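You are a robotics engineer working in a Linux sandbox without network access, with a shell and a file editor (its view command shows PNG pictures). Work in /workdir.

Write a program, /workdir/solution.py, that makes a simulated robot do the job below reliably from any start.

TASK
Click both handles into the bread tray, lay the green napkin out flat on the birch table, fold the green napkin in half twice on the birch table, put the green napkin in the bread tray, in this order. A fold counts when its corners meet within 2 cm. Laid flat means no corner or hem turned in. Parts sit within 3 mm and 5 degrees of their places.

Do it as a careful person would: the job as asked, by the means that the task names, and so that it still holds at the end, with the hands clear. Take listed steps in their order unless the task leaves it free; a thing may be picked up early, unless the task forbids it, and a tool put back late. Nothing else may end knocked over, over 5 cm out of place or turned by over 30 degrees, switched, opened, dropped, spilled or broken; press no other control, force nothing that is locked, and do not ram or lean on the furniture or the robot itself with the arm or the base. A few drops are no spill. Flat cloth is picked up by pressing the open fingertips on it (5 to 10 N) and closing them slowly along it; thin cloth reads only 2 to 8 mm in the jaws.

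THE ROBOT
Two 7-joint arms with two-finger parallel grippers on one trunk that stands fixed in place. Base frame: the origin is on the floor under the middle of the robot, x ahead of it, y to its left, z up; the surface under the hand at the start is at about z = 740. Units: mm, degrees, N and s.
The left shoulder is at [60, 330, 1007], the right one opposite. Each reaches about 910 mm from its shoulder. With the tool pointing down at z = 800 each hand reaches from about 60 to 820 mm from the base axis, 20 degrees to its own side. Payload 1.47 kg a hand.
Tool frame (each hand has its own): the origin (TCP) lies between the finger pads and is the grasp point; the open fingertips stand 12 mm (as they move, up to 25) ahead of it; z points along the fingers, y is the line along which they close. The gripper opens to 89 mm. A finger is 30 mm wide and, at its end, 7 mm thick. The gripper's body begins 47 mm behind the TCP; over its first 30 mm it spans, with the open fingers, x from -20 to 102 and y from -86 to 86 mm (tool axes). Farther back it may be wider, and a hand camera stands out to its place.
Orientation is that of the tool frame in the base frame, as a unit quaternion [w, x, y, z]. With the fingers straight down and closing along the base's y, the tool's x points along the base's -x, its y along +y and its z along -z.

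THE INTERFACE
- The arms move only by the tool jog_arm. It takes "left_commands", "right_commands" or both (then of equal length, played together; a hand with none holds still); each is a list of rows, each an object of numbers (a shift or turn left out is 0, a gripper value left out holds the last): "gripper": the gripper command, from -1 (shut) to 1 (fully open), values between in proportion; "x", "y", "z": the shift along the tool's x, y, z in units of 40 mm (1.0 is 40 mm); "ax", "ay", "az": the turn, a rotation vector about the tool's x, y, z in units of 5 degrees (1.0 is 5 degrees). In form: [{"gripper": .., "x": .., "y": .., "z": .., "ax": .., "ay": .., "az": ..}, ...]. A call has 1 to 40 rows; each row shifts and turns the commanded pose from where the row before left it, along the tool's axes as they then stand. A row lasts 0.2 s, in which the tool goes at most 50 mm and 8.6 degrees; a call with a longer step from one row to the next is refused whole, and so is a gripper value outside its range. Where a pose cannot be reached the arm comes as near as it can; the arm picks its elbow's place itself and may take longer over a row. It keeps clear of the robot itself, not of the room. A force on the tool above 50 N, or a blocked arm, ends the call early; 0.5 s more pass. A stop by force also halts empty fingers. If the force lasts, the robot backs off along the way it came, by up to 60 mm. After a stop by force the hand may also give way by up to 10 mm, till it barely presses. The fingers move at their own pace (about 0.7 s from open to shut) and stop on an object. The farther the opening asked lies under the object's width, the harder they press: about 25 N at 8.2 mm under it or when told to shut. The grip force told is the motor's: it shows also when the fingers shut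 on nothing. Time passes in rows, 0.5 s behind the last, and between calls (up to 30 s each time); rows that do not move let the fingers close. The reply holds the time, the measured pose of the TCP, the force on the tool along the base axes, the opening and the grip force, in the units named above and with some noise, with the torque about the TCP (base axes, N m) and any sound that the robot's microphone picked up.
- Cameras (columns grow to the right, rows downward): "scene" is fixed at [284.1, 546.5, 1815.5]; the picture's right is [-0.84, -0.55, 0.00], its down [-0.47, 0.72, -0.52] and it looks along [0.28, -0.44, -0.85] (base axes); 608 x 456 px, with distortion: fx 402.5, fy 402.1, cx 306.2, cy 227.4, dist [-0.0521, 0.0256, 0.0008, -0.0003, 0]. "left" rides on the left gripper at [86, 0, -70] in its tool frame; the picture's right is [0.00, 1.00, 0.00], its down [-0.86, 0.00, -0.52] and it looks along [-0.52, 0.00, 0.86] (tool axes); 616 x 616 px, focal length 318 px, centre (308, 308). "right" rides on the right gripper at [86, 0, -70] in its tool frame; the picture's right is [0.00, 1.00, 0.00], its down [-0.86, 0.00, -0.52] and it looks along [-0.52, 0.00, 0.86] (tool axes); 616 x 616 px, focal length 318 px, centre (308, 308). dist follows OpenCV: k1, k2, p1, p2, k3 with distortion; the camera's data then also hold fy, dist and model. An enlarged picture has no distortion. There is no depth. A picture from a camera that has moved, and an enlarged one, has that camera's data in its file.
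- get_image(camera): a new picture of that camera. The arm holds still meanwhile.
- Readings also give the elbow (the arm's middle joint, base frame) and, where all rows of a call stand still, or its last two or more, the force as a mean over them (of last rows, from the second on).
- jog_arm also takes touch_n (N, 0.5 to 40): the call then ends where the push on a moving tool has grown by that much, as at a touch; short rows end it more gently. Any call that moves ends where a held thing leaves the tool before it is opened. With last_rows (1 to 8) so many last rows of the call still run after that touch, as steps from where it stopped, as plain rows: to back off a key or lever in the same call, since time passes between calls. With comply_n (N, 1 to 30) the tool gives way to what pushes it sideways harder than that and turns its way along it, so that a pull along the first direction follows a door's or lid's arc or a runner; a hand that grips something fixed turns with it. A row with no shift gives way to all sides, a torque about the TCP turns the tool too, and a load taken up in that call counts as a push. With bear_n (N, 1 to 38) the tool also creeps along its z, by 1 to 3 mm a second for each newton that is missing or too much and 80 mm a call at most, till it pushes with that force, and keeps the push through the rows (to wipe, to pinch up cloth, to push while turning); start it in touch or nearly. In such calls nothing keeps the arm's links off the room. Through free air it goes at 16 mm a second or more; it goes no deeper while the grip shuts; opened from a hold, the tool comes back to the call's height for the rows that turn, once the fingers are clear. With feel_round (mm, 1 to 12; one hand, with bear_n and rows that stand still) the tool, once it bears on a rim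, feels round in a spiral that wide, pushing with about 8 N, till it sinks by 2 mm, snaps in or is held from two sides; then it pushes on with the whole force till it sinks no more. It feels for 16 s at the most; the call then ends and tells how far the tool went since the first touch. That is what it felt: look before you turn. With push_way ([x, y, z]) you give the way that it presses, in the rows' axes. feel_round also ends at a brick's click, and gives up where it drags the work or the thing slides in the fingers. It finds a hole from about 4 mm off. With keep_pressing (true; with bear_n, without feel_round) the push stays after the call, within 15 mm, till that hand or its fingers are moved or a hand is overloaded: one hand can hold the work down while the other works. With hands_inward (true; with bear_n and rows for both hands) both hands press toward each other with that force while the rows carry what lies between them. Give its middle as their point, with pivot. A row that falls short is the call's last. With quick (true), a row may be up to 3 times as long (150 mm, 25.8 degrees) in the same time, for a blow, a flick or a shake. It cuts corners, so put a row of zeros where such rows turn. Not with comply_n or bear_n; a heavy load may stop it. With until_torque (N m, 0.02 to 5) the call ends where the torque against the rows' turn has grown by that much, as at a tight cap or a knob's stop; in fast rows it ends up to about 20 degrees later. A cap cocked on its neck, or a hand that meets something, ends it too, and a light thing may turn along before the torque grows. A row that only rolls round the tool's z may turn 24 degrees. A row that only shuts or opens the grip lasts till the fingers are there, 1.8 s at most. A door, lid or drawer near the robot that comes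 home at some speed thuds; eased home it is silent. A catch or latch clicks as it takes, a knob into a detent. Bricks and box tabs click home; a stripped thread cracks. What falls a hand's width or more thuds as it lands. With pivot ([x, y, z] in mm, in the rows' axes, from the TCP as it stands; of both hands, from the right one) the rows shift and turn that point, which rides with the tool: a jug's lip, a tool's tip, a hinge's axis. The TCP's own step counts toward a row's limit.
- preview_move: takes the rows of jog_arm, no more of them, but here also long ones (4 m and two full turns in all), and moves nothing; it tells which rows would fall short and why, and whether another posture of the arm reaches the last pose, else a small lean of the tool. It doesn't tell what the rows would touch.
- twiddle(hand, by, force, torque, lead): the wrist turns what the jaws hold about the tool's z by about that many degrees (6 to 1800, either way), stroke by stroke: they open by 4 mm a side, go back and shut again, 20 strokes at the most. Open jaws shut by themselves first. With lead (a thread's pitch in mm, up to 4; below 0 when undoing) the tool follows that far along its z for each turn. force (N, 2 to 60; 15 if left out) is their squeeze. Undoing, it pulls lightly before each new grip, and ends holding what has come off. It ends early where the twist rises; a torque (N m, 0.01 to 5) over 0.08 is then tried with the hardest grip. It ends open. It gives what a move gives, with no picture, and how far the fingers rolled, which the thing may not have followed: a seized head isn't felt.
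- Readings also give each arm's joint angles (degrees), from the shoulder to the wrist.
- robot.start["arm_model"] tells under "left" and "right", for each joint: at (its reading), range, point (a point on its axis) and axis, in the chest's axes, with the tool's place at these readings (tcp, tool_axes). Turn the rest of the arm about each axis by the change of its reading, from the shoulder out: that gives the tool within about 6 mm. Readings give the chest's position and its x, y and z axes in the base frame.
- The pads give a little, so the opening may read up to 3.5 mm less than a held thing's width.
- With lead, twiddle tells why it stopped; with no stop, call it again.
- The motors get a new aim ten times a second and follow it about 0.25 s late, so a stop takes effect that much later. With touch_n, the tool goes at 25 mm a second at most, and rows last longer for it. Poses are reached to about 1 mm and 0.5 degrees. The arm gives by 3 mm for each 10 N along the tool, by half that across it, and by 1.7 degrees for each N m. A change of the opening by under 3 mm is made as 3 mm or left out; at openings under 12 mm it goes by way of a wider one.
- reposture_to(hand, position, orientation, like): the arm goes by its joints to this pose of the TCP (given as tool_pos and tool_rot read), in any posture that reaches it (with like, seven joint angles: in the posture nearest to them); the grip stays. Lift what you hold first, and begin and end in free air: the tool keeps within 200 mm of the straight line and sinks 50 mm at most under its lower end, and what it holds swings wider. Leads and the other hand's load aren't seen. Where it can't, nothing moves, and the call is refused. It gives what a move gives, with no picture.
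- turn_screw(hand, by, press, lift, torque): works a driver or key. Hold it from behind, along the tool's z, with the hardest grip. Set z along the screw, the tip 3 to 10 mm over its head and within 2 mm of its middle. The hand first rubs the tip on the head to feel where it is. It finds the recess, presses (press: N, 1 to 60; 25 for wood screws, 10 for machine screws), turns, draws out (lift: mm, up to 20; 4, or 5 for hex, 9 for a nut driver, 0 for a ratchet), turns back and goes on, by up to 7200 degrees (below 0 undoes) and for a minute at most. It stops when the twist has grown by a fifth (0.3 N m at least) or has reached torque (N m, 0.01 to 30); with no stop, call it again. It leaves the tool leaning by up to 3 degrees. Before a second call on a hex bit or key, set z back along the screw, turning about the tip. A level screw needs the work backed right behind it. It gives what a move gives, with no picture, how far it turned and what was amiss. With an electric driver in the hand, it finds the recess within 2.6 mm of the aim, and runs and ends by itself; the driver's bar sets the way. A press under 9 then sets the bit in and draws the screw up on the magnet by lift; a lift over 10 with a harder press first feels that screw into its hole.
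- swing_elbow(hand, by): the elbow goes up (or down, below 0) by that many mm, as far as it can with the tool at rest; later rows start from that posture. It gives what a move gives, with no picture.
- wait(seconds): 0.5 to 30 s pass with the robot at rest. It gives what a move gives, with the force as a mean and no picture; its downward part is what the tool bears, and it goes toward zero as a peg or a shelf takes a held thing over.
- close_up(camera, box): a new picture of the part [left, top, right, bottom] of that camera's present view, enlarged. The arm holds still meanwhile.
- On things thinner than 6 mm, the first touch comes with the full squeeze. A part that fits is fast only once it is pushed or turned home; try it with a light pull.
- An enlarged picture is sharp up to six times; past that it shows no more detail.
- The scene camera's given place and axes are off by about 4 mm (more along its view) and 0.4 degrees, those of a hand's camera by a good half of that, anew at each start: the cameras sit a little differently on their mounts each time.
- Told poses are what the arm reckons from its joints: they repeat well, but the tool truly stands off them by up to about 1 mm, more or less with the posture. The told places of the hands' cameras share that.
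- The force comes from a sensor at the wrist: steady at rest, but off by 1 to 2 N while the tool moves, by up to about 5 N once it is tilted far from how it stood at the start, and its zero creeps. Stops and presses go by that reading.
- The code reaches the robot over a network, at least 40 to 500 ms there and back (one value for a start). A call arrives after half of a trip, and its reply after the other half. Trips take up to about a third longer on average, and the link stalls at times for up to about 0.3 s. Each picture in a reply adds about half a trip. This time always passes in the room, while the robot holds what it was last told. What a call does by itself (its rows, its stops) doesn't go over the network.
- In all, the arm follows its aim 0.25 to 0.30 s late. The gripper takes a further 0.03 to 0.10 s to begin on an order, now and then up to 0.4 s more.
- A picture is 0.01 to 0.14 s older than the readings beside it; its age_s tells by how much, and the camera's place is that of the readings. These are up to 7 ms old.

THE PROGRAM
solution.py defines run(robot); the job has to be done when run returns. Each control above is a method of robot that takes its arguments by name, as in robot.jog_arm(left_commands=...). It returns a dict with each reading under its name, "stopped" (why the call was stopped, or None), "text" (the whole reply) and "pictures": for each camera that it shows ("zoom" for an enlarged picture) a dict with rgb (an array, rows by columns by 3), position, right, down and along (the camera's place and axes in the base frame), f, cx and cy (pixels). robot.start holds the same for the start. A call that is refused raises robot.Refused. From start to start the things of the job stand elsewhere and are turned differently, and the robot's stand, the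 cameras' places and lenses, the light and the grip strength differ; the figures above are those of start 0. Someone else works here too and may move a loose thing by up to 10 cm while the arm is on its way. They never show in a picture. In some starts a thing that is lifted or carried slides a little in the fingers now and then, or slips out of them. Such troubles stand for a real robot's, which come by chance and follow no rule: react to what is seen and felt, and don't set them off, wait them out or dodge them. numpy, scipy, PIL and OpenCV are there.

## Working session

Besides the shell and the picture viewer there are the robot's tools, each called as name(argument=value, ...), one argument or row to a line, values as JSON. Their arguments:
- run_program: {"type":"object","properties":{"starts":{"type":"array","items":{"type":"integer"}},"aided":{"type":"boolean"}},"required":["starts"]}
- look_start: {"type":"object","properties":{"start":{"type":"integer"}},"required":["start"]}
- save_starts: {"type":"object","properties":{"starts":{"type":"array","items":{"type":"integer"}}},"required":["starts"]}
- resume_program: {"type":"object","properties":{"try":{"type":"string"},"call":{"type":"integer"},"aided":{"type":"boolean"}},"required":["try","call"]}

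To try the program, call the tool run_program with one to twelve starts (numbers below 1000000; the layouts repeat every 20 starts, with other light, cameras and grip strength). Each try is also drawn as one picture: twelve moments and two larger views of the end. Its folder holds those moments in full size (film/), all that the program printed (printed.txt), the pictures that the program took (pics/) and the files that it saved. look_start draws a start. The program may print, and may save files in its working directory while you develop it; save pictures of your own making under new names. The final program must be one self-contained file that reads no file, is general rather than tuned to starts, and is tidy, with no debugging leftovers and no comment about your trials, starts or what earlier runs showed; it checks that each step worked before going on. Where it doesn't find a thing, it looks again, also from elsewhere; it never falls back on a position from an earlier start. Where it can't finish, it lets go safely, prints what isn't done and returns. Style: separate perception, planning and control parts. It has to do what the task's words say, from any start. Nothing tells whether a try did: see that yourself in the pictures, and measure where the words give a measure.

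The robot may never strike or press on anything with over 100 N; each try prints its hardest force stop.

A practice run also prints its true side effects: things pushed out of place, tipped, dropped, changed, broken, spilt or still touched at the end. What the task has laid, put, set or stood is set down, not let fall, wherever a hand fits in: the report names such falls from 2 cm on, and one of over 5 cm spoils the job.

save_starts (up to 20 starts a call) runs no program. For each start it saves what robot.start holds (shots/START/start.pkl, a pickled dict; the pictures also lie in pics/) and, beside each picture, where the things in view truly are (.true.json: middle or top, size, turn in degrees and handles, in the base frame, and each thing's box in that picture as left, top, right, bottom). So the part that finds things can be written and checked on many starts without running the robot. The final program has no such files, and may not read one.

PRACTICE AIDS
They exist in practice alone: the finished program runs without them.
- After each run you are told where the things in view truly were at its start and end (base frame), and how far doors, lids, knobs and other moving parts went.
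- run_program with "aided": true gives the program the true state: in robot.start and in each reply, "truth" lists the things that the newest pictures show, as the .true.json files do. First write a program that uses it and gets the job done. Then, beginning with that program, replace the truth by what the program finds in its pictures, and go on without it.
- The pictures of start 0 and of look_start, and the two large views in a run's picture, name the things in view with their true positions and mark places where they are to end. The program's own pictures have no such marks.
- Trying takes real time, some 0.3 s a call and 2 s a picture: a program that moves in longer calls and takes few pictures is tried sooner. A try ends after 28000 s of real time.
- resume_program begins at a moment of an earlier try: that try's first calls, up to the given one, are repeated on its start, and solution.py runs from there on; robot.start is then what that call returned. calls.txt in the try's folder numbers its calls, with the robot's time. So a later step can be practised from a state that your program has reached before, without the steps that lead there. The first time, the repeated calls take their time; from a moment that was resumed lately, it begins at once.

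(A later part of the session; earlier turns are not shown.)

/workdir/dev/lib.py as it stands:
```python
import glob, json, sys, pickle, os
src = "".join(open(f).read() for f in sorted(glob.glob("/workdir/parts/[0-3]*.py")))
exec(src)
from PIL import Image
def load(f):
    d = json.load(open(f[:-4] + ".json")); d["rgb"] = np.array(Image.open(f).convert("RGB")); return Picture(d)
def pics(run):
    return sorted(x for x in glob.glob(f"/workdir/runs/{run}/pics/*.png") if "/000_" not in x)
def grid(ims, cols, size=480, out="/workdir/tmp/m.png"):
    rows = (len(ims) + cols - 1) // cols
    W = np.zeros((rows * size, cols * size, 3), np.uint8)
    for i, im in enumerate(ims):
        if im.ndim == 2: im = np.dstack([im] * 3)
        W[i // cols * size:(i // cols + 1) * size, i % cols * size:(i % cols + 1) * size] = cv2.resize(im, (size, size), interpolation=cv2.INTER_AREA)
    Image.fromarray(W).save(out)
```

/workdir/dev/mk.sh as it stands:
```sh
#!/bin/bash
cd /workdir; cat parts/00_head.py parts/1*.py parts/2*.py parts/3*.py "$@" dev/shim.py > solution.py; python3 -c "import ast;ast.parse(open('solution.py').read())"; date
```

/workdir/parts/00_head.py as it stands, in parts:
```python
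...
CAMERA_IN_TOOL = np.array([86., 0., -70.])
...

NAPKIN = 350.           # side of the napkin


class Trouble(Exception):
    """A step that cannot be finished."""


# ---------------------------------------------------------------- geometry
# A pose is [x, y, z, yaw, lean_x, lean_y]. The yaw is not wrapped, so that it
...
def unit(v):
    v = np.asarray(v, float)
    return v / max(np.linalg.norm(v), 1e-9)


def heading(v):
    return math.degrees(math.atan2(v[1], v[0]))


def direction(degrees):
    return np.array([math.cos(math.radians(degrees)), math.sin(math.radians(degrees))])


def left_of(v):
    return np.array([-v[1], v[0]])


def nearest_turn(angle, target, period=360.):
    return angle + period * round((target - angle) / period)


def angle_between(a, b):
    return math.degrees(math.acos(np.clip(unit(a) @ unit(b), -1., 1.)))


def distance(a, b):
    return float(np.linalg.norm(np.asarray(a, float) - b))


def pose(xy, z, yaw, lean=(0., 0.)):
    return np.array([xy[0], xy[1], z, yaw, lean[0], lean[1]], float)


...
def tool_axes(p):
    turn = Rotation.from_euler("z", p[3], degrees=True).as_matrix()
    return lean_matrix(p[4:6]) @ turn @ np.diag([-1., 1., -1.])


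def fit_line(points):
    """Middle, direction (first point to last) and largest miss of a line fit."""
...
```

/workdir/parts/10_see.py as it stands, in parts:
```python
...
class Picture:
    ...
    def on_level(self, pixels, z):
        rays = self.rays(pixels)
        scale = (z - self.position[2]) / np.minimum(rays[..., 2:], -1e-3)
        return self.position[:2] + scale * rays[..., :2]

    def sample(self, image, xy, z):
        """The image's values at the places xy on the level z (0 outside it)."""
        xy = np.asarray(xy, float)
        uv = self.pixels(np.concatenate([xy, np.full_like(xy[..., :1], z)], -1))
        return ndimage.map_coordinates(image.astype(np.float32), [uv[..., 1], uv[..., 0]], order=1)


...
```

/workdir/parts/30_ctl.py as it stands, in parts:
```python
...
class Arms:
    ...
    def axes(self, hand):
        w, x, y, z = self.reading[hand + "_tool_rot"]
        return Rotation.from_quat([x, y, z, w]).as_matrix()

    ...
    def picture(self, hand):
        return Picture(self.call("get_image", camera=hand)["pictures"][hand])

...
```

View /workdir/tmp/m.png

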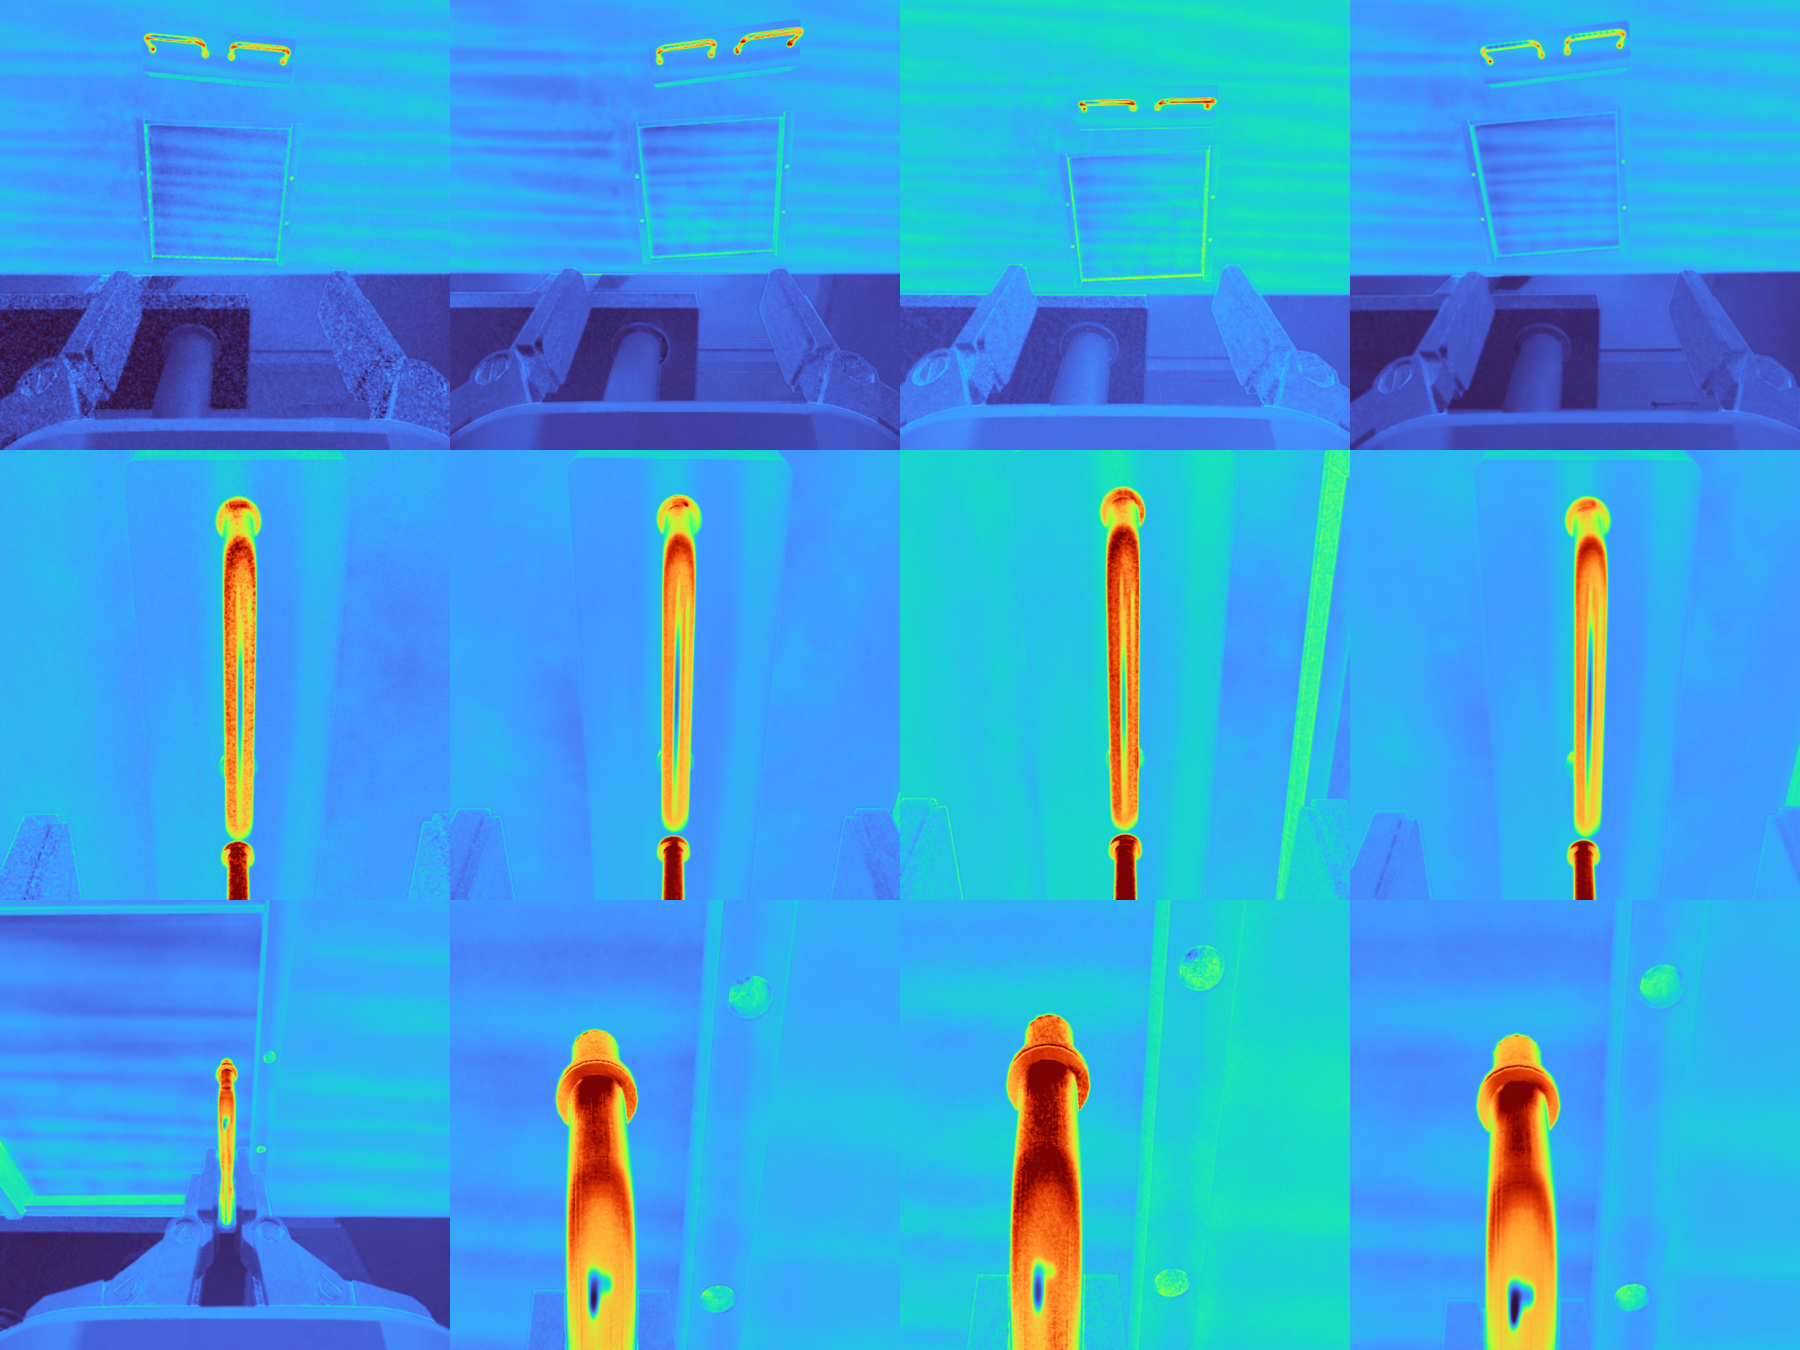

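```bash
cd /workdir && cat > parts/11_see_parts.py <<'E'
def handle_spheres():
    """The handle as spheres (along the bar, across it, toward the pegs, radius)."""
    bend, spheres = 12., []
    for side in (-1, 1):
        leg = side * PEG_SPACING / 2
        spheres += [(side * b, 0, 0, 4) for b in np.arange(0, abs(leg) - bend, 1.5)]
        spheres += [(leg - side * bend * (1 - math.sin(a)), 0, bend * (1 - math.cos(a)), 4)
                    for a in np.linspace(0, math.pi / 2, 14)]
        spheres += [(leg, 0, p, 4) for p in np.arange(bend + 1.5, PEG_TIP - 3, 1.5)]
        for a in np.linspace(0, 2 * math.pi, 20, endpoint=False):
            spheres += [(leg + 5 * math.cos(a), 5 * math.sin(a), COLLAR - 1, 1),
                        (leg + 2.8 * math.cos(a), 2.8 * math.sin(a), PEG_TIP - 1.2, 1.2)]
    return np.array(spheres, float)


SPHERES = handle_spheres()


@dataclass
class Handle:
    """A handle's pose: the middle of its bar and its axes (along the bar, across, to the pegs)."""
    bar: np.ndarray
    axes: np.ndarray
    miss: float = 0.        # how badly the pose fits the pictures, in mm

    def points(self, local):
        return self.bar + np.asarray(local, float) @ self.axes.T

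    def corners(self):
        return self.points([(b, 0, p) for b in (-48, 48) for p in (-6, PEG_TIP + 2)])

    @property
    def tilt(self):
        return angle_between(self.axes[:, 2], [0, 0, -1])


def upright_handle(xy, z, yaw):
    return Handle(np.r_[xy[:2], z], tool_axes(pose(xy, z, yaw)))


def brass_patches(picture):
    """Masks of the brass things, the largest first."""
    soft = cv2.GaussianBlur(picture.rgb.astype(np.float32), (0, 0), .8) + 10.
    gold = np.log(np.sqrt(soft[..., 0] * soft[..., 1]) / soft[..., 2])
    gold -= np.median(gold[picture.wood]) if picture.wood.sum() > 2000 else .45
    labels, count = ndimage.label(ndimage.binary_closing(gold > .33, np.ones((3, 3))))
    seeds = ndimage.sum(gold > .6, labels, range(1, count + 1))
    return [ndimage.binary_fill_holes(labels == k + 1) for k in np.argsort(-seeds) if seeds[k] > 40]


class BrassView:
    """The rays that graze the brass in one picture."""

    def __init__(self, picture, patches=None):
        patches = brass_patches(picture) if patches is None else patches
        self.picture = picture
        self.mask = np.any(patches, 0) if patches else np.zeros(picture.rgb.shape[:2], bool)
        steps = [np.argwhere(np.diff(self.mask, axis=k))[:, ::-1] + [.5 * k, .5 - .5 * k] for k in (0, 1)]
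        pixels = np.vstack(steps)
        rays = picture.rays(pixels[::1 + len(pixels) // 350])
        self.rays = rays / np.linalg.norm(rays, axis=1, keepdims=True)

    def clearance(self, handle):
        """How far each ray passes from the handle's surface."""
        centres = handle.points(SPHERES[:, :3]) - self.picture.position
        aside = np.sqrt(np.maximum((centres ** 2).sum(1) - (self.rays @ centres.T) ** 2, 0))
        return (aside - SPHERES[:, 3]).min(1)

    def share_seen(self, handle):
        """The share of the handle that falls on brass."""
        uv = self.picture.pixels(handle.points(SPHERES[SPHERES[:, 3] == 4, :3]))
        return float(ndimage.map_coordinates(self.mask.astype(float), uv[:, ::-1].T, order=0).mean())


def fit_handle(views, guess, shift=(20., 20., 20.), turn=(20., 20., 20.), rounds=30):
    """The pose near the guess that fits the views; shift and turn say how sure the guess is."""
    spread = np.r_[shift, turn]

    def moved(x):
        return Handle(guess.bar + guess.axes @ x[:3], guess.axes @ Rotation.from_rotvec(x[3:], degrees=True).as_matrix())

    def misses(x):
        return np.concatenate([view.clearance(moved(x)) for view in views])

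    def residuals(x, scale):
        miss = misses(x)
        return np.r_[np.sign(miss) * np.sqrt(np.log1p((miss / scale) ** 2)), 2 * x / spread]

    x = np.zeros(6)
    if not sum(len(view.rays) for view in views):
        return Handle(guess.bar, guess.axes, math.inf)
    for scale in (6., 1.5, .5):
        x = least_squares(residuals, x, args=(scale,), x_scale=np.minimum(spread, 1.), max_nfev=rounds, xtol=1e-4).x
    handle, miss = moved(x), np.abs(misses(x))
    unseen = 1 - np.mean([view.share_seen(handle) for view in views])
    handle.miss = float(np.mean(miss[miss < 8]) + 5 * unseen) if (miss < 8).any() else math.inf
    return handle


def standing_handles(picture, level):
    """The handles that stand upright with their bars at this level."""
    found = []
    for patch in brass_patches(picture):
        middle, along, _ = fit_line(picture.on_level(np.argwhere(patch)[:, ::-1], level - 8))
        guess = upright_handle(middle, level, heading(along))
        handle = fit_handle([BrassView(picture, [patch])], guess, (20, 20, 1.5), (1, 1, 20))
        if handle.miss < 1.5:
            found.append(handle)
    return found


@dataclass
class Tray:
    """The tray's middle, and the direction from its right end wall to its left one."""
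    middle: np.ndarray
    along: np.ndarray

    def socket(self, end):
        """The middle between the two holes of the right (-1) or left (1) end wall."""
        return self.middle + end * SOCKET_OFFSET * self.along


def find_tray(picture):
    """The large, dark, reddish rectangle, or None."""
    birch = np.percentile(picture.brightness[picture.wood], 60) if picture.wood.any() else 150.
    redder = picture.wood_green - picture.green
    dark = (redder > .1) & (picture.brightness < .8 * birch) & (picture.yellow > .1) & (picture.yellow < 1.)
    dark = ndimage.binary_fill_holes(ndimage.binary_closing(ndimage.binary_opening(dark), iterations=3))
    labels, count = ndimage.label(ndimage.binary_opening(dark, iterations=3))
    for k in np.argsort(-ndimage.sum(dark, labels, range(1, count + 1)))[:3]:
        points = picture.on_level(np.argwhere(labels == k + 1)[:, ::-1], RIM)
        middle, size, angle = cv2.minAreaRect(points.astype(np.float32))
        if abs(max(size) - TRAY_SIZE[0]) < 14 and abs(min(size) - TRAY_SIZE[1]) < 14:
            return Tray(np.array(middle), direction(nearest_turn(angle, 90., 90.)))
    return None


def find_hole(picture, near, reach):
    """The pixel of the dark hole in the rim within reach of a place, or None."""
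    step = .25
    offsets = np.arange(-reach - 8, reach + 8, step)
    xy = near + np.dstack(np.meshgrid(offsets, offsets, indexing="ij"))
    light = np.log(picture.sample(picture.brightness, xy, RIM) + 1.)
    radius = np.hypot(*np.meshgrid(*[np.arange(-7, 7.1, step)] * 2))
    disc, ring = radius < 3.8, (radius > 5.4) & (radius < 7.)
    score = cv2.filter2D(light, -1, (ring / ring.sum() - disc / disc.sum()).astype(np.float32))
    score[np.linalg.norm(xy - near, axis=2) > reach] = 0
    peak = np.unravel_index(np.argmax(score), score.shape)
    away = np.linalg.norm(xy - xy[peak], axis=2)
    inside, around = np.median(light[away < 3]), np.percentile(light[(away > 5.4) & (away < 7)], 30)
    if around - inside < .35:
        return None
    weight = np.clip((np.exp(around) - np.exp(light)) / (np.exp(around) - np.exp(inside)) * 3 - 1, 0, 1) * (away < 6)
    return picture.pixels(np.r_[(xy * weight[..., None]).sum((0, 1)) / weight.sum(), RIM])


def find_socket(picture, middle, across, reach=14.):
    """The middle (x, y, z) and direction of the pair of holes near a place, or None.

    The holes' known spacing gives their distance from the camera."""
    pixels = [find_hole(picture, middle + side * PEG_SPACING / 2 * across, reach) for side in (-1, 1)]
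    if any(p is None for p in pixels):
        return None
    holes = np.c_[picture.on_level(pixels, RIM), [RIM, RIM]]
    scale = PEG_SPACING / distance(*holes)
    if abs(scale - 1) > .06:
        return None
    return picture.position + scale * (holes.mean(0) - picture.position), unit((holes[1] - holes[0])[:2])


E
python3 - <<'E'
import re
s=open('parts/00_head.py').read()
s=s.replace('''NAPKIN = 350.           # side of the napkin
''','''NAPKIN = 350.           # side of the napkin
TRAY_SIZE = (272., 256.)
TRAY_FLOOR, RIM = 748., 772.
SOCKET_OFFSET = 128.5   # from the tray's middle to the holes of an end wall
PEG_SPACING = 80.
COLLAR, PEG_TIP = 41., 61.      # below the axis of a handle's bar
BLOCK_TOP = 766.
''')
open('parts/00_head.py','w').write(s)
E
cat > dev/t5.py <<'E'
exec(open('dev/lib.py').read())
import time
np.set_printoptions(precision=1,suppress=True,linewidth=200)
for s in range(12):
    f=pics(f'020_start{s}')
    T=json.load(open(f'shots/{s}/pics/000_scene.true.json'))['things']
    tr=T[0]; hs=[t for t in T if t['name']=='brass handle']
    t0=time.time()
    p=load(f[0]); tray=find_tray(p); H=standing_handles(p,807)
    print(s,'tray',tray and (tray.middle-tr['centre'][:2],round(heading(tray.along)-tr['yaw']-180,1)),[(h.bar-min(hs,key=lambda t:distance(t['centre'],h.bar))['centre']-[0,0,28],round(h.miss,2)) for h in H], round(time.time()-t0,1))
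    h=min(H,key=lambda h:h.bar[1])
    z=load(f[2]); h2=fit_handle([BrassView(z)],h,(20,20,2),(1,1,10))
    print('   close',h2.bar-hs[0]['centre']-[0,0,28],round(nearest_turn(heading(h2.axes[:,0])-hs[0]['yaw']-90,0,180),1),round(h2.tilt,1),round(h2.miss,2), round(time.time()-t0,1))
    z=load(f[5]); u=tray.along
    so=find_socket(z,tray.socket(-1),left_of(u)); print('   socket',so and (so[0]-np.r_[np.array(tr['centre'][:2])+128.5*direction(tr['yaw']),772],round(nearest_turn(heading(so[1])-tr['yaw']-90,0,180),1)))
    for k in (3,4,9,10):
        z=load(f[k]) if 'right' in f[k] else None
        if z is None: continue
        A=np.array([-.856*z.axes[1]-.517*z.axes[2],z.axes[0],-.517*z.axes[1]+.856*z.axes[2]]).T
        g=Handle(z.position-A@CAMERA_IN_TOOL,A)
        h3=fit_handle([BrassView(z)],g,(10,5,10),(10,10,3))
        print('   held',k,A.T@(h3.bar-g.bar),Rotation.from_matrix(A.T@h3.axes).as_rotvec(degrees=True),'tilt',(h3.axes[:2,2]*57.3),round(h3.miss,2))
E
python3 dev/t5.py
```

```text
0 tray None [(array([ 0.8, -2.2, -1.7]), 0.93), (array([ 0.9, -2.2, -2.2]), 0.83)] 0.3
   close [5.3 8.7 1.6] 0.4 1.0 6.02 0.5Traceback (most recent call last):
  File "/workdir/dev/t5.py", line 14, in <module>
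    z=load(f[5]); u=tray.along
                    ^^^^^^^^^^
AttributeError: 'NoneType' object has no attribute 'along'
```

```bash
cd /workdir && cat > dev/t6.py <<'E'
exec(open('dev/lib.py').read())
ims=[]
for s in (0,1,3,6,9,10):
    p=load(pics(f'020_start{s}')[0])
    redder=p.wood_green-p.green
    birch=np.percentile(p.brightness[p.wood],60)
    print(s,p.wood_green,birch,p.wood.sum())
    ims.append(cv2.applyColorMap(np.clip(redder/.4*255,0,255).astype(np.uint8),cv2.COLORMAP_TURBO)[...,::-1])
    ims.append(cv2.applyColorMap(np.clip(p.brightness/birch/1.2*255,0,255).astype(np.uint8),cv2.COLORMAP_TURBO)[...,::-1])
grid(ims,4,420)
E
python3 dev/t6.py
```

```text
0 -0.21167059242725372 138.7523 221994
1 -0.20634470880031586 163.84824 235453
3 -0.21168097853660583 161.38997 220936
6 -0.31209585070610046 132.83487 262632
9 -0.20768491923809052 130.6874 234348
10 -0.22649648785591125 190.56535 214308
```

View /workdir/tmp/m.png

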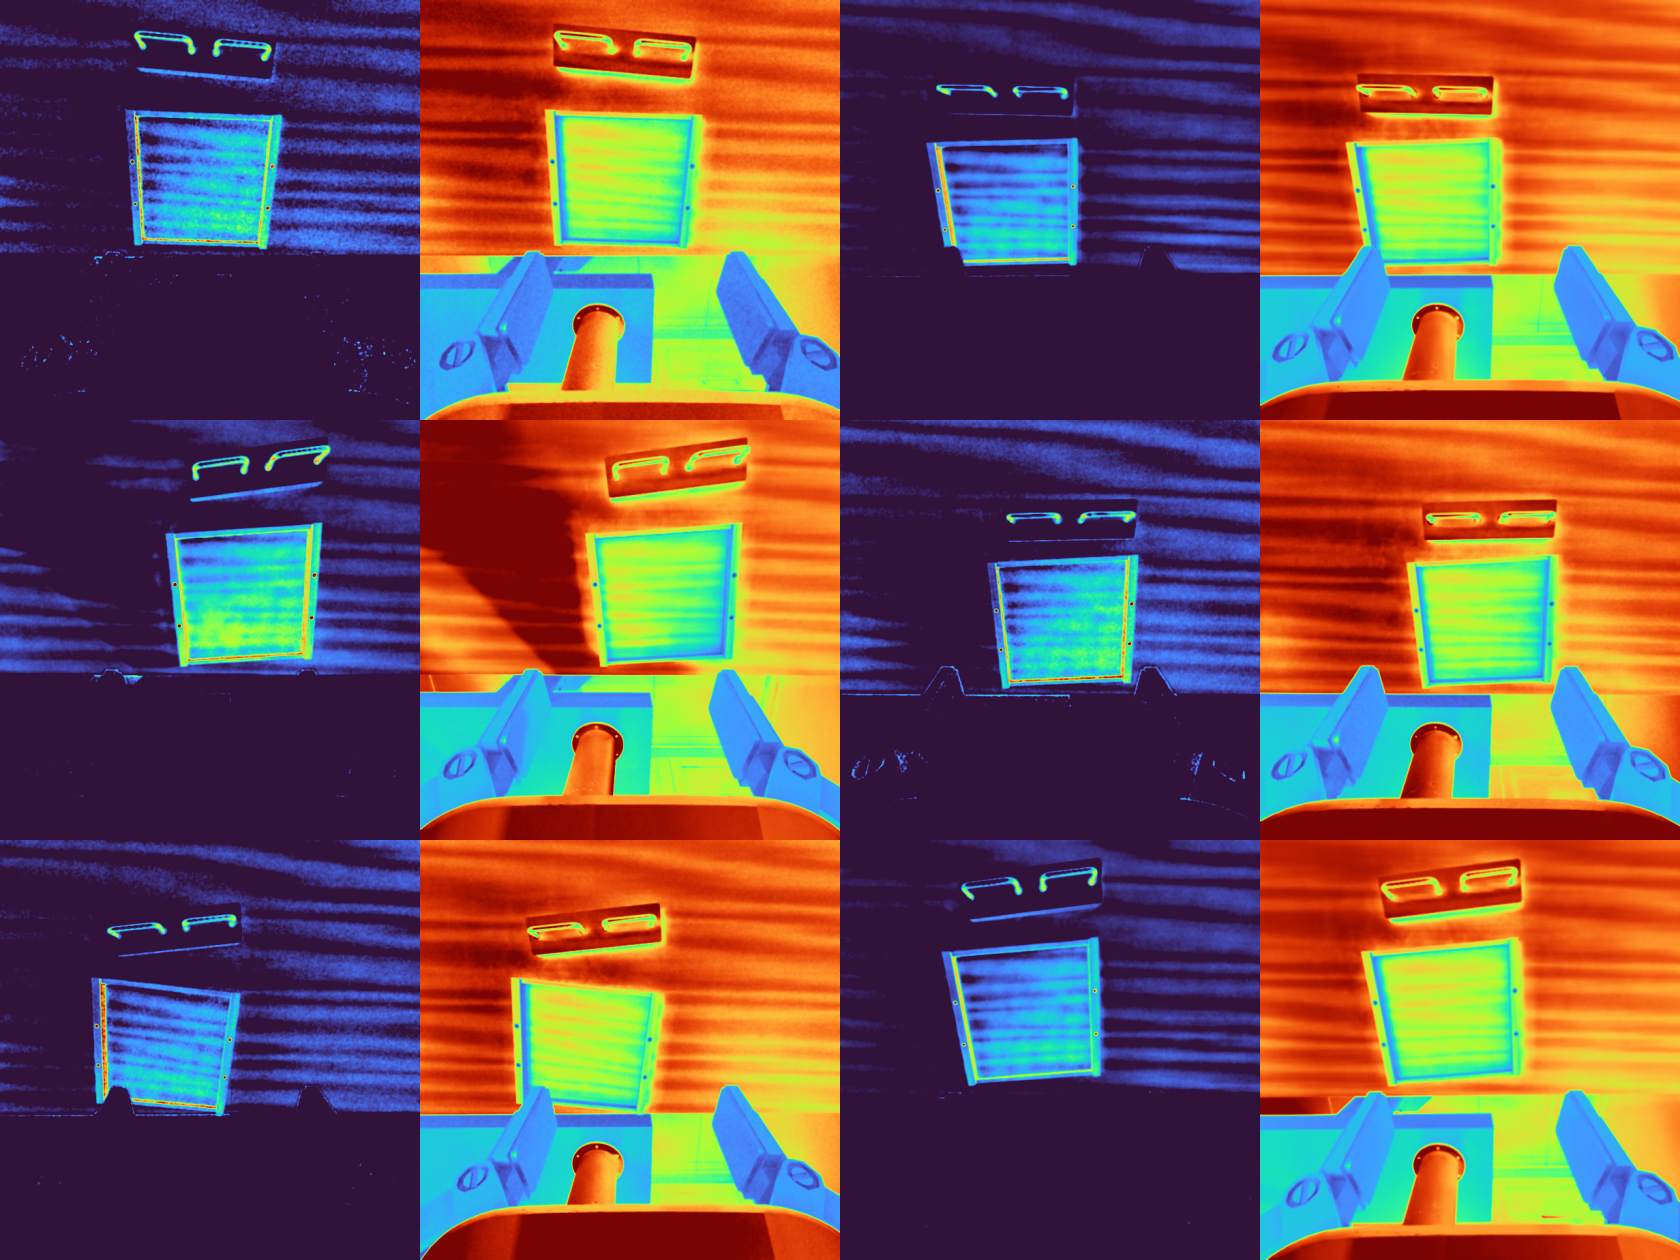

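```bash
cd /workdir && python3 - <<'E'
s=open('parts/11_see_parts.py').read()
a=s.index('def find_tray'); b=s.index('def find_hole')
s=s[:a]+'''def find_tray(picture, near, reach=220.):
    """The dark rectangle of the tray's size within reach of a place, or None."""
    light = np.log(picture.brightness)
    half = np.array(TRAY_SIZE) / 2

    def search(middle, angles, reach, step):
        best = (-1., None)
        offsets = np.arange(-reach - half[0] - 10, reach + half[0] + 10, step)
        u, v = np.meshgrid(offsets, offsets, indexing="ij")
        for angle in angles:
            along = direction(angle)
            xy = middle + u[..., None] * along + v[..., None] * left_of(along)
            top = picture.sample(light, xy, RIM)
            sides = []
            for k in (0, 1):
                before, after = (np.roll(top, round(side * 3 / step), k) for side in (1, -1))
                rise = np.clip(after - before, -.45, .45) * (before * after > 0)
                rise = ndimage.uniform_filter1d(rise, int(2 * half[1 - k] / step), axis=1 - k)
                sides += [side * np.roll(rise, -side * round(half[k] / step), k) for side in (1, -1)]
            score = np.mean(sides, 0) * (np.maximum(abs(u), abs(v)) <= reach)
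            peak = np.unravel_index(np.argmax(score), score.shape)
            if score[peak] > best[0]:
                best = (score[peak], Tray(xy[peak], along))
        return best

    _, rough = search(np.asarray(near, float), np.arange(50., 131., 2.), reach, 3.)
    score, tray = search(rough.middle, heading(rough.along) + np.arange(-2., 2.1, .5), 8., 1.)
    return tray if score > .2 else None


'''+s[b:]
a=s.index('    def __init__(self, picture, patches=None)'); b=s.index('        self.mask = np.any')
s=s[:a]+'''    def __init__(self, picture, patches):
        self.picture = picture
'''+s[b:]
s=s.replace('''def fit_handle(''','''def view_near(picture, guess, reach=14.):
    """The view of those patches of brass that lie mostly within reach of a guess."""
    near = [patch for patch in brass_patches(picture)
            if np.median(BrassView(picture, [patch]).clearance(guess)) < reach]
    return BrassView(picture, near)


def fit_handle(''')
open('parts/11_see_parts.py','w').write(s)
s=open('dev/t5.py').read()
s=s.replace("find_tray(p)","find_tray(p,[400,-400])").replace("fit_handle([BrassView(z)],h,","fit_handle([view_near(z,h)],h,").replace("fit_handle([BrassView(z)],g","fit_handle([view_near(z,g)],g")
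open('dev/t5.py','w').write(s)
E
python3 dev/t5.py
```

```text
0 tray (array([ 2.2, -4.5]), 0.0) [(array([ 0.8, -2.2, -1.7]), 0.93), (array([ 0.9, -2.2, -2.2]), 0.83)] 0.6
   close [5.3 8.7 1.6] 0.4 1.0 6.02 0.7
   socket (array([-1. , -2.6,  1.2]), 0.3)
   held 3 [-1.3  3.4 -0.8] [-0.4 -1.4 -1.3] tilt [-0.   1.7] 0.33
   held 4 [0. 0. 0.] [ 0.  0. -0.] tilt [ 0.1 -0.3] inf
   held 9 [-1.3  3.4 -1.2] [-0.7 -0.4 -1.3] tilt [-0.7  0.3] 0.35
   held 10 [-1.9  3.5 -0.7] [-0.5  0.1 -1.5] tilt [ 0.2 -0.4] 0.44
1 tray (array([  1.8, -14.1]), 0.5) [(array([-0.7, -1.5, -1.3]), 0.62)] 0.5
   close [-2.1 -2.3  0.8] -0.3 0.7 0.61 0.7
   socket (array([ 3. , -1.5,  0.7]), 0.8)
   held 3 [  7.1   2.9 -11.2] [ 1.5  5.1 -1.2] tilt [ 1.4 -5. ] 2.15
   held 4 [ 8.   2.4 -4.2] [ 0.8 -0.1 -1.2] tilt [-0.4  0.6] 1.52
   held 9 [3.4 1.6 0.1] [-0.1 -0.6 -1.3] tilt [0.1 0.6] 0.29
   held 10 [2.6 1.6 1.9] [ 0.  -0.1 -1.3] tilt [-0.3  0.2] 0.58
2 tray (array([ 4.6, -3.8]), 0.0) [(array([-2.8, -0.9, -1.7]), 1.05), (array([-2.8, -3.2, -1.5]), 0.98)] 0.5
   close [-0.5  0.9  2.8] 0.2 0.7 0.89 0.7
   socket (array([ 0.4, -0.8, -4.5]), 0.4)
   held 3 [-1.3  0.9  5.8] [ 0.3 -0.3 -0.9] tilt [0.5 0.1] 0.28
   held 4 [-1.5  0.9  7.4] [ 0.4 -0.6 -1.1] tilt [-0.8  0.3] 0.49
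   held 9 [-0.8  0.8  6.3] [ 1.4 -1.3 -0.9] tilt [1.2 1.4] 0.25
   held 10 [-0.5  1.   5.7] [ 1.6 -1.3 -1. ] tilt [-1.5  1.8] 0.27
3 tray (array([ 1.4, -1.7]), -0.5) [(array([-1. , -1.7, -2.2]), 0.81), (array([-2. , -1.6, -1.8]), 0.56)] 0.5
   close [-0.5  1.7 -0.2] -0.6 0.5 0.69 0.7
   socket (array([-3.3, -1.2, -1.9]), -0.3)
   held 3 [-1.4  0.7  0.9] [ 0.9 -1.3 -1. ] tilt [0.6 1.4] 0.26
   held 4 [-2.3  0.8  2.4] [ 1.3 -0.4 -1.1] tilt [-0.6  1.3] 0.48
   held 9 [-2.3  0.7  2. ] [ 0.2 -1.2 -0.9] tilt [0.  1.3] 0.26
   held 10 [-2.6  0.7  2.3] [ 0.2 -0.4 -1.1] tilt [-0.5 -0.1] 0.31
4 tray (array([15.,  2.]), 0.5) [(array([-2.2,  3.3, -2.2]), 0.76), (array([-2.1,  1.1, -1.9]), 0.44)] 0.5
   close [1.6 3.4 3.4] 0.1 1.2 0.83 0.7
   socket (array([-0.6,  1.7, -3.6]), 0.5)
   held 3 [-3.  -0.5  3.9] [ 0.9 -1.2 -0.9] tilt [1.  1.1] 0.31
   held 4 [-3.9 -0.5  4.6] [ 1.1 -0.2 -1. ] tilt [-0.2  1.2] 0.3
   held 9 [-3.9 -0.5  4.5] [ 0.1 -1.3 -0.8] tilt [0.  1.2] 0.28
   held 10 [-4.3 -0.4  4.5] [ 0.2 -0.6 -1. ] tilt [-0.1  0.2] 0.34
5 tray (array([2.1, 2. ]), 1.0) [(array([ 1.2,  3.1, -1.2]), 0.4), (array([ 0.9,  3.8, -1.7]), 0.5)] 0.5
   close [2.1 0.5 0. ] 0.4 0.6 0.57 0.7
   socket (array([3.9, 2.3, 4.2]), 0.9)
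   held 3 [ 1.2 -0.9 -3.3] [ 1.4 -0.9 -1.3] tilt [1.8 0.8] 0.27
   held 4 [ 0.7 -0.8 -2.1] [ 1.8 -0.7 -1.4] tilt [-1.   1.8] 1.49
   held 9 [ 1.  -0.8 -4.3] [ 0.  -0.7 -1.3] tilt [-0.2  0.7] 0.29
   held 10 [ 0.4 -0.8 -3.9] [ 0.2 -0.  -1.4] tilt [-0.4  0.2] 1.04
6 tray (array([ 6.7, -2. ]), -0.5) [(array([ 2.4,  0. , -0.9]), 0.71)] 0.5
   close [ 0.6  0.3 -1.6] 0.2 0.2 0.68 0.8
   socket (array([ 2.7, -0.3, -0.6]), 0.1)
   held 3 [0.1 0.3 0.2] [-0.3 -0.6 -0.9] tilt [-0.5  0.7] 0.35
   held 4 [-0.7  0.1  0.7] [-0.2  0.6 -0.9] tilt [ 0.8 -0.4] 0.34
   held 9 [-0.3  0.3  0.7] [-0.5 -0.7 -0.9] tilt [-0.7  0.6] 0.36
   held 10 [-0.8  0.3  0.3] [-0.4  0.2 -1. ] tilt [ 0.6 -0.6] 0.4
7 tray (array([  4.1, -14.7]), 0.0) [(array([-0.4, -0.2, -1.8]), 1.15)] 0.6
   close [-1.2  3.7 -1.4] 0.4 0.2 0.66 0.8
   socket None
   held 3 [-5.2  4.4 44.4] [ 0.4  0.9 -1.2] tilt [ 0.6 -0.7] 2.9
   held 4 [0. 0. 0.] [ 0. -0. -0.] tilt [0. 0.] inf
   held 9 [-2.7  2.  -0.4] [ 2.1 -1.3 -1.4] tilt [1.7 1.8] 0.27
   held 10 [-3.3  2.1 -0.1] [ 2.1 -0.6 -1.4] tilt [-0.7  2.3] 0.23
8 tray (array([-7.9,  0.6]), 0.0) [(array([-0.6,  2.3, -1.5]), 0.91), (array([-0.1, -0.1, -1.9]), 1.25)] 0.6
   close [0.1 0.9 0.7] 0.0 0.9 0.63 0.8
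   socket (array([-0.3,  0.6, -1.4]), -0.1)
   held 3 [-0.3  0.3  2.1] [-0.5 -0.5 -1. ] tilt [-0.3  0.2] 0.22
   held 4 [-1.   0.4  2.6] [-0.3  0.4 -1.1] tilt [-0.  -0.3] 1.31
   held 9 [-1.   0.4  2.3] [-1.3 -0.3 -1. ] tilt [-1.2 -0.1] 0.23
   held 10 [-1.2  0.4  2. ] [-1.2  0.3 -1.1] tilt [ 0.4 -0.9] 0.37
9 tray (array([  6.6, -17.9]), 1.0) [(array([-1.1,  1.2, -2. ]), 0.57), (array([-1.2, -2.1, -2.4]), 0.9)] 0.6
   close [-2.8  3.4  2.8] 0.4 1.1 0.84 0.8
   socket None
   held 3 [-2.9 -1.5  3.3] [1.7 1.2 6.6] tilt [ 1.7 -0.9] 3.93
   held 4 [-1.7 -1.2  0.9] [1.9 0.8 6.3] tilt [1.1 1.7] 3.92
   held 9 [-3.6 -1.5  3.9] [ 2.2 -0.5  6.9] tilt [2.2 0.6] 3.94
   held 10 [-3.8 -1.1  2.1] [2.4 0.4 6.2] tilt [1.  2.8] 4.0
10 tray (array([ -8.2, -16.8]), 0.5) [(array([-2.9, -1.7, -1.5]), 1.46)] 0.7
   close [-3.3  0.9 -0.1] 0.2 0.5 0.62 0.9
   socket None
   held 3 [-1.1  3.8 -1.1] [-0.9 -1.3 -1.7] tilt [-0.9  1.1] 0.23
   held 4 [-2.6  3.9  1. ] [-0.5  0.1 -1.6] tilt [-0.2 -0.3] 0.48
   held 9 [-0.6  3.8 -1. ] [ 0.3 -1.2 -1.5] tilt [0.7 1.4] 0.26
   held 10 [-0.2  3.8 -1.1] [ 0.5 -1.4 -1.7] tilt [-2.1  0.5] 0.25
11 tray (array([4.7, 1.6]), 0.5) [] 0.6Traceback (most recent call last):
  File "/workdir/dev/t5.py", line 11, in <module>
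    h=min(H,key=lambda h:h.bar[1])
ValueError: min() iterable argument is empty
```

```bash
cd /workdir && cat >> dev/lib.py <<'E'
def overlay(z, view, h, pad=25):
    uv = z.pixels(h.points(SPHERES[:, :3])); lo, hi = uv.min(0) - pad, uv.max(0) + pad
    c = (lo + hi) / 2; s = (hi - lo).max(); k = 900 / s; o = c - s / 2
    im = cv2.warpAffine(z.rgb, np.array([[k, 0, -o[0] * k], [0, k, -o[1] * k]]), (900, 900), flags=cv2.INTER_CUBIC)
    m = np.zeros((900, 900), np.uint8)
    P = h.points(SPHERES[:, :3]); dist = (P - z.position) @ z.axes[2]
    for q, r, d in zip(uv, SPHERES[:, 3], dist): cv2.circle(m, tuple(((q - o) * k).astype(int).tolist()), int(r * z.focal / d * k), 255, -1)
    im[cv2.morphologyEx(m, cv2.MORPH_GRADIENT, np.ones((2, 2))) > 0] = (0, 255, 255)
    for q, e in zip(z.pixels(z.position + view.rays * 100), view.clearance(h)):
        cv2.circle(im, tuple(((q - o) * k).astype(int).tolist()), 2, (255, 0, 0) if e > .3 else (0, 0, 255) if e < -.3 else (0, 255, 0), -1)
    return im
E
cat > dev/t6.py <<'E'
exec(open('dev/lib.py').read())
ims=[]
for s,k in ((4,3),(9,3),(1,4)):
    z=load(pics(f'020_start{s}')[k])
    A=np.array([-.856*z.axes[1]-.517*z.axes[2],z.axes[0],-.517*z.axes[1]+.856*z.axes[2]]).T
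    g=Handle(z.position-A@CAMERA_IN_TOOL,A); v=view_near(z,g)
    h=fit_handle([v],g,(10,5,10),(10,10,3)); ims.append(overlay(z,v,h))
for s in (11,0):
    p=load(pics(f'020_start{s}')[0]); pa=brass_patches(p)[0]
    m,al,_=fit_line(p.on_level(np.argwhere(pa)[:, ::-1], 799)); v=BrassView(p,[pa])
    h=fit_handle([v],upright_handle(m,807,heading(al)),(20,20,1.5),(1,1,20)); ims.append(overlay(p,v,h,8))
z=load(pics('020_start0')[2]); h=upright_handle([626,-457],807,85); v=view_near(z,h); h=fit_handle([v],h,(20,20,2),(1,1,10)); ims.append(overlay(z,v,h))
grid(ims,3,640)
E
python3 dev/t6.py
```

```text
(no output)
```

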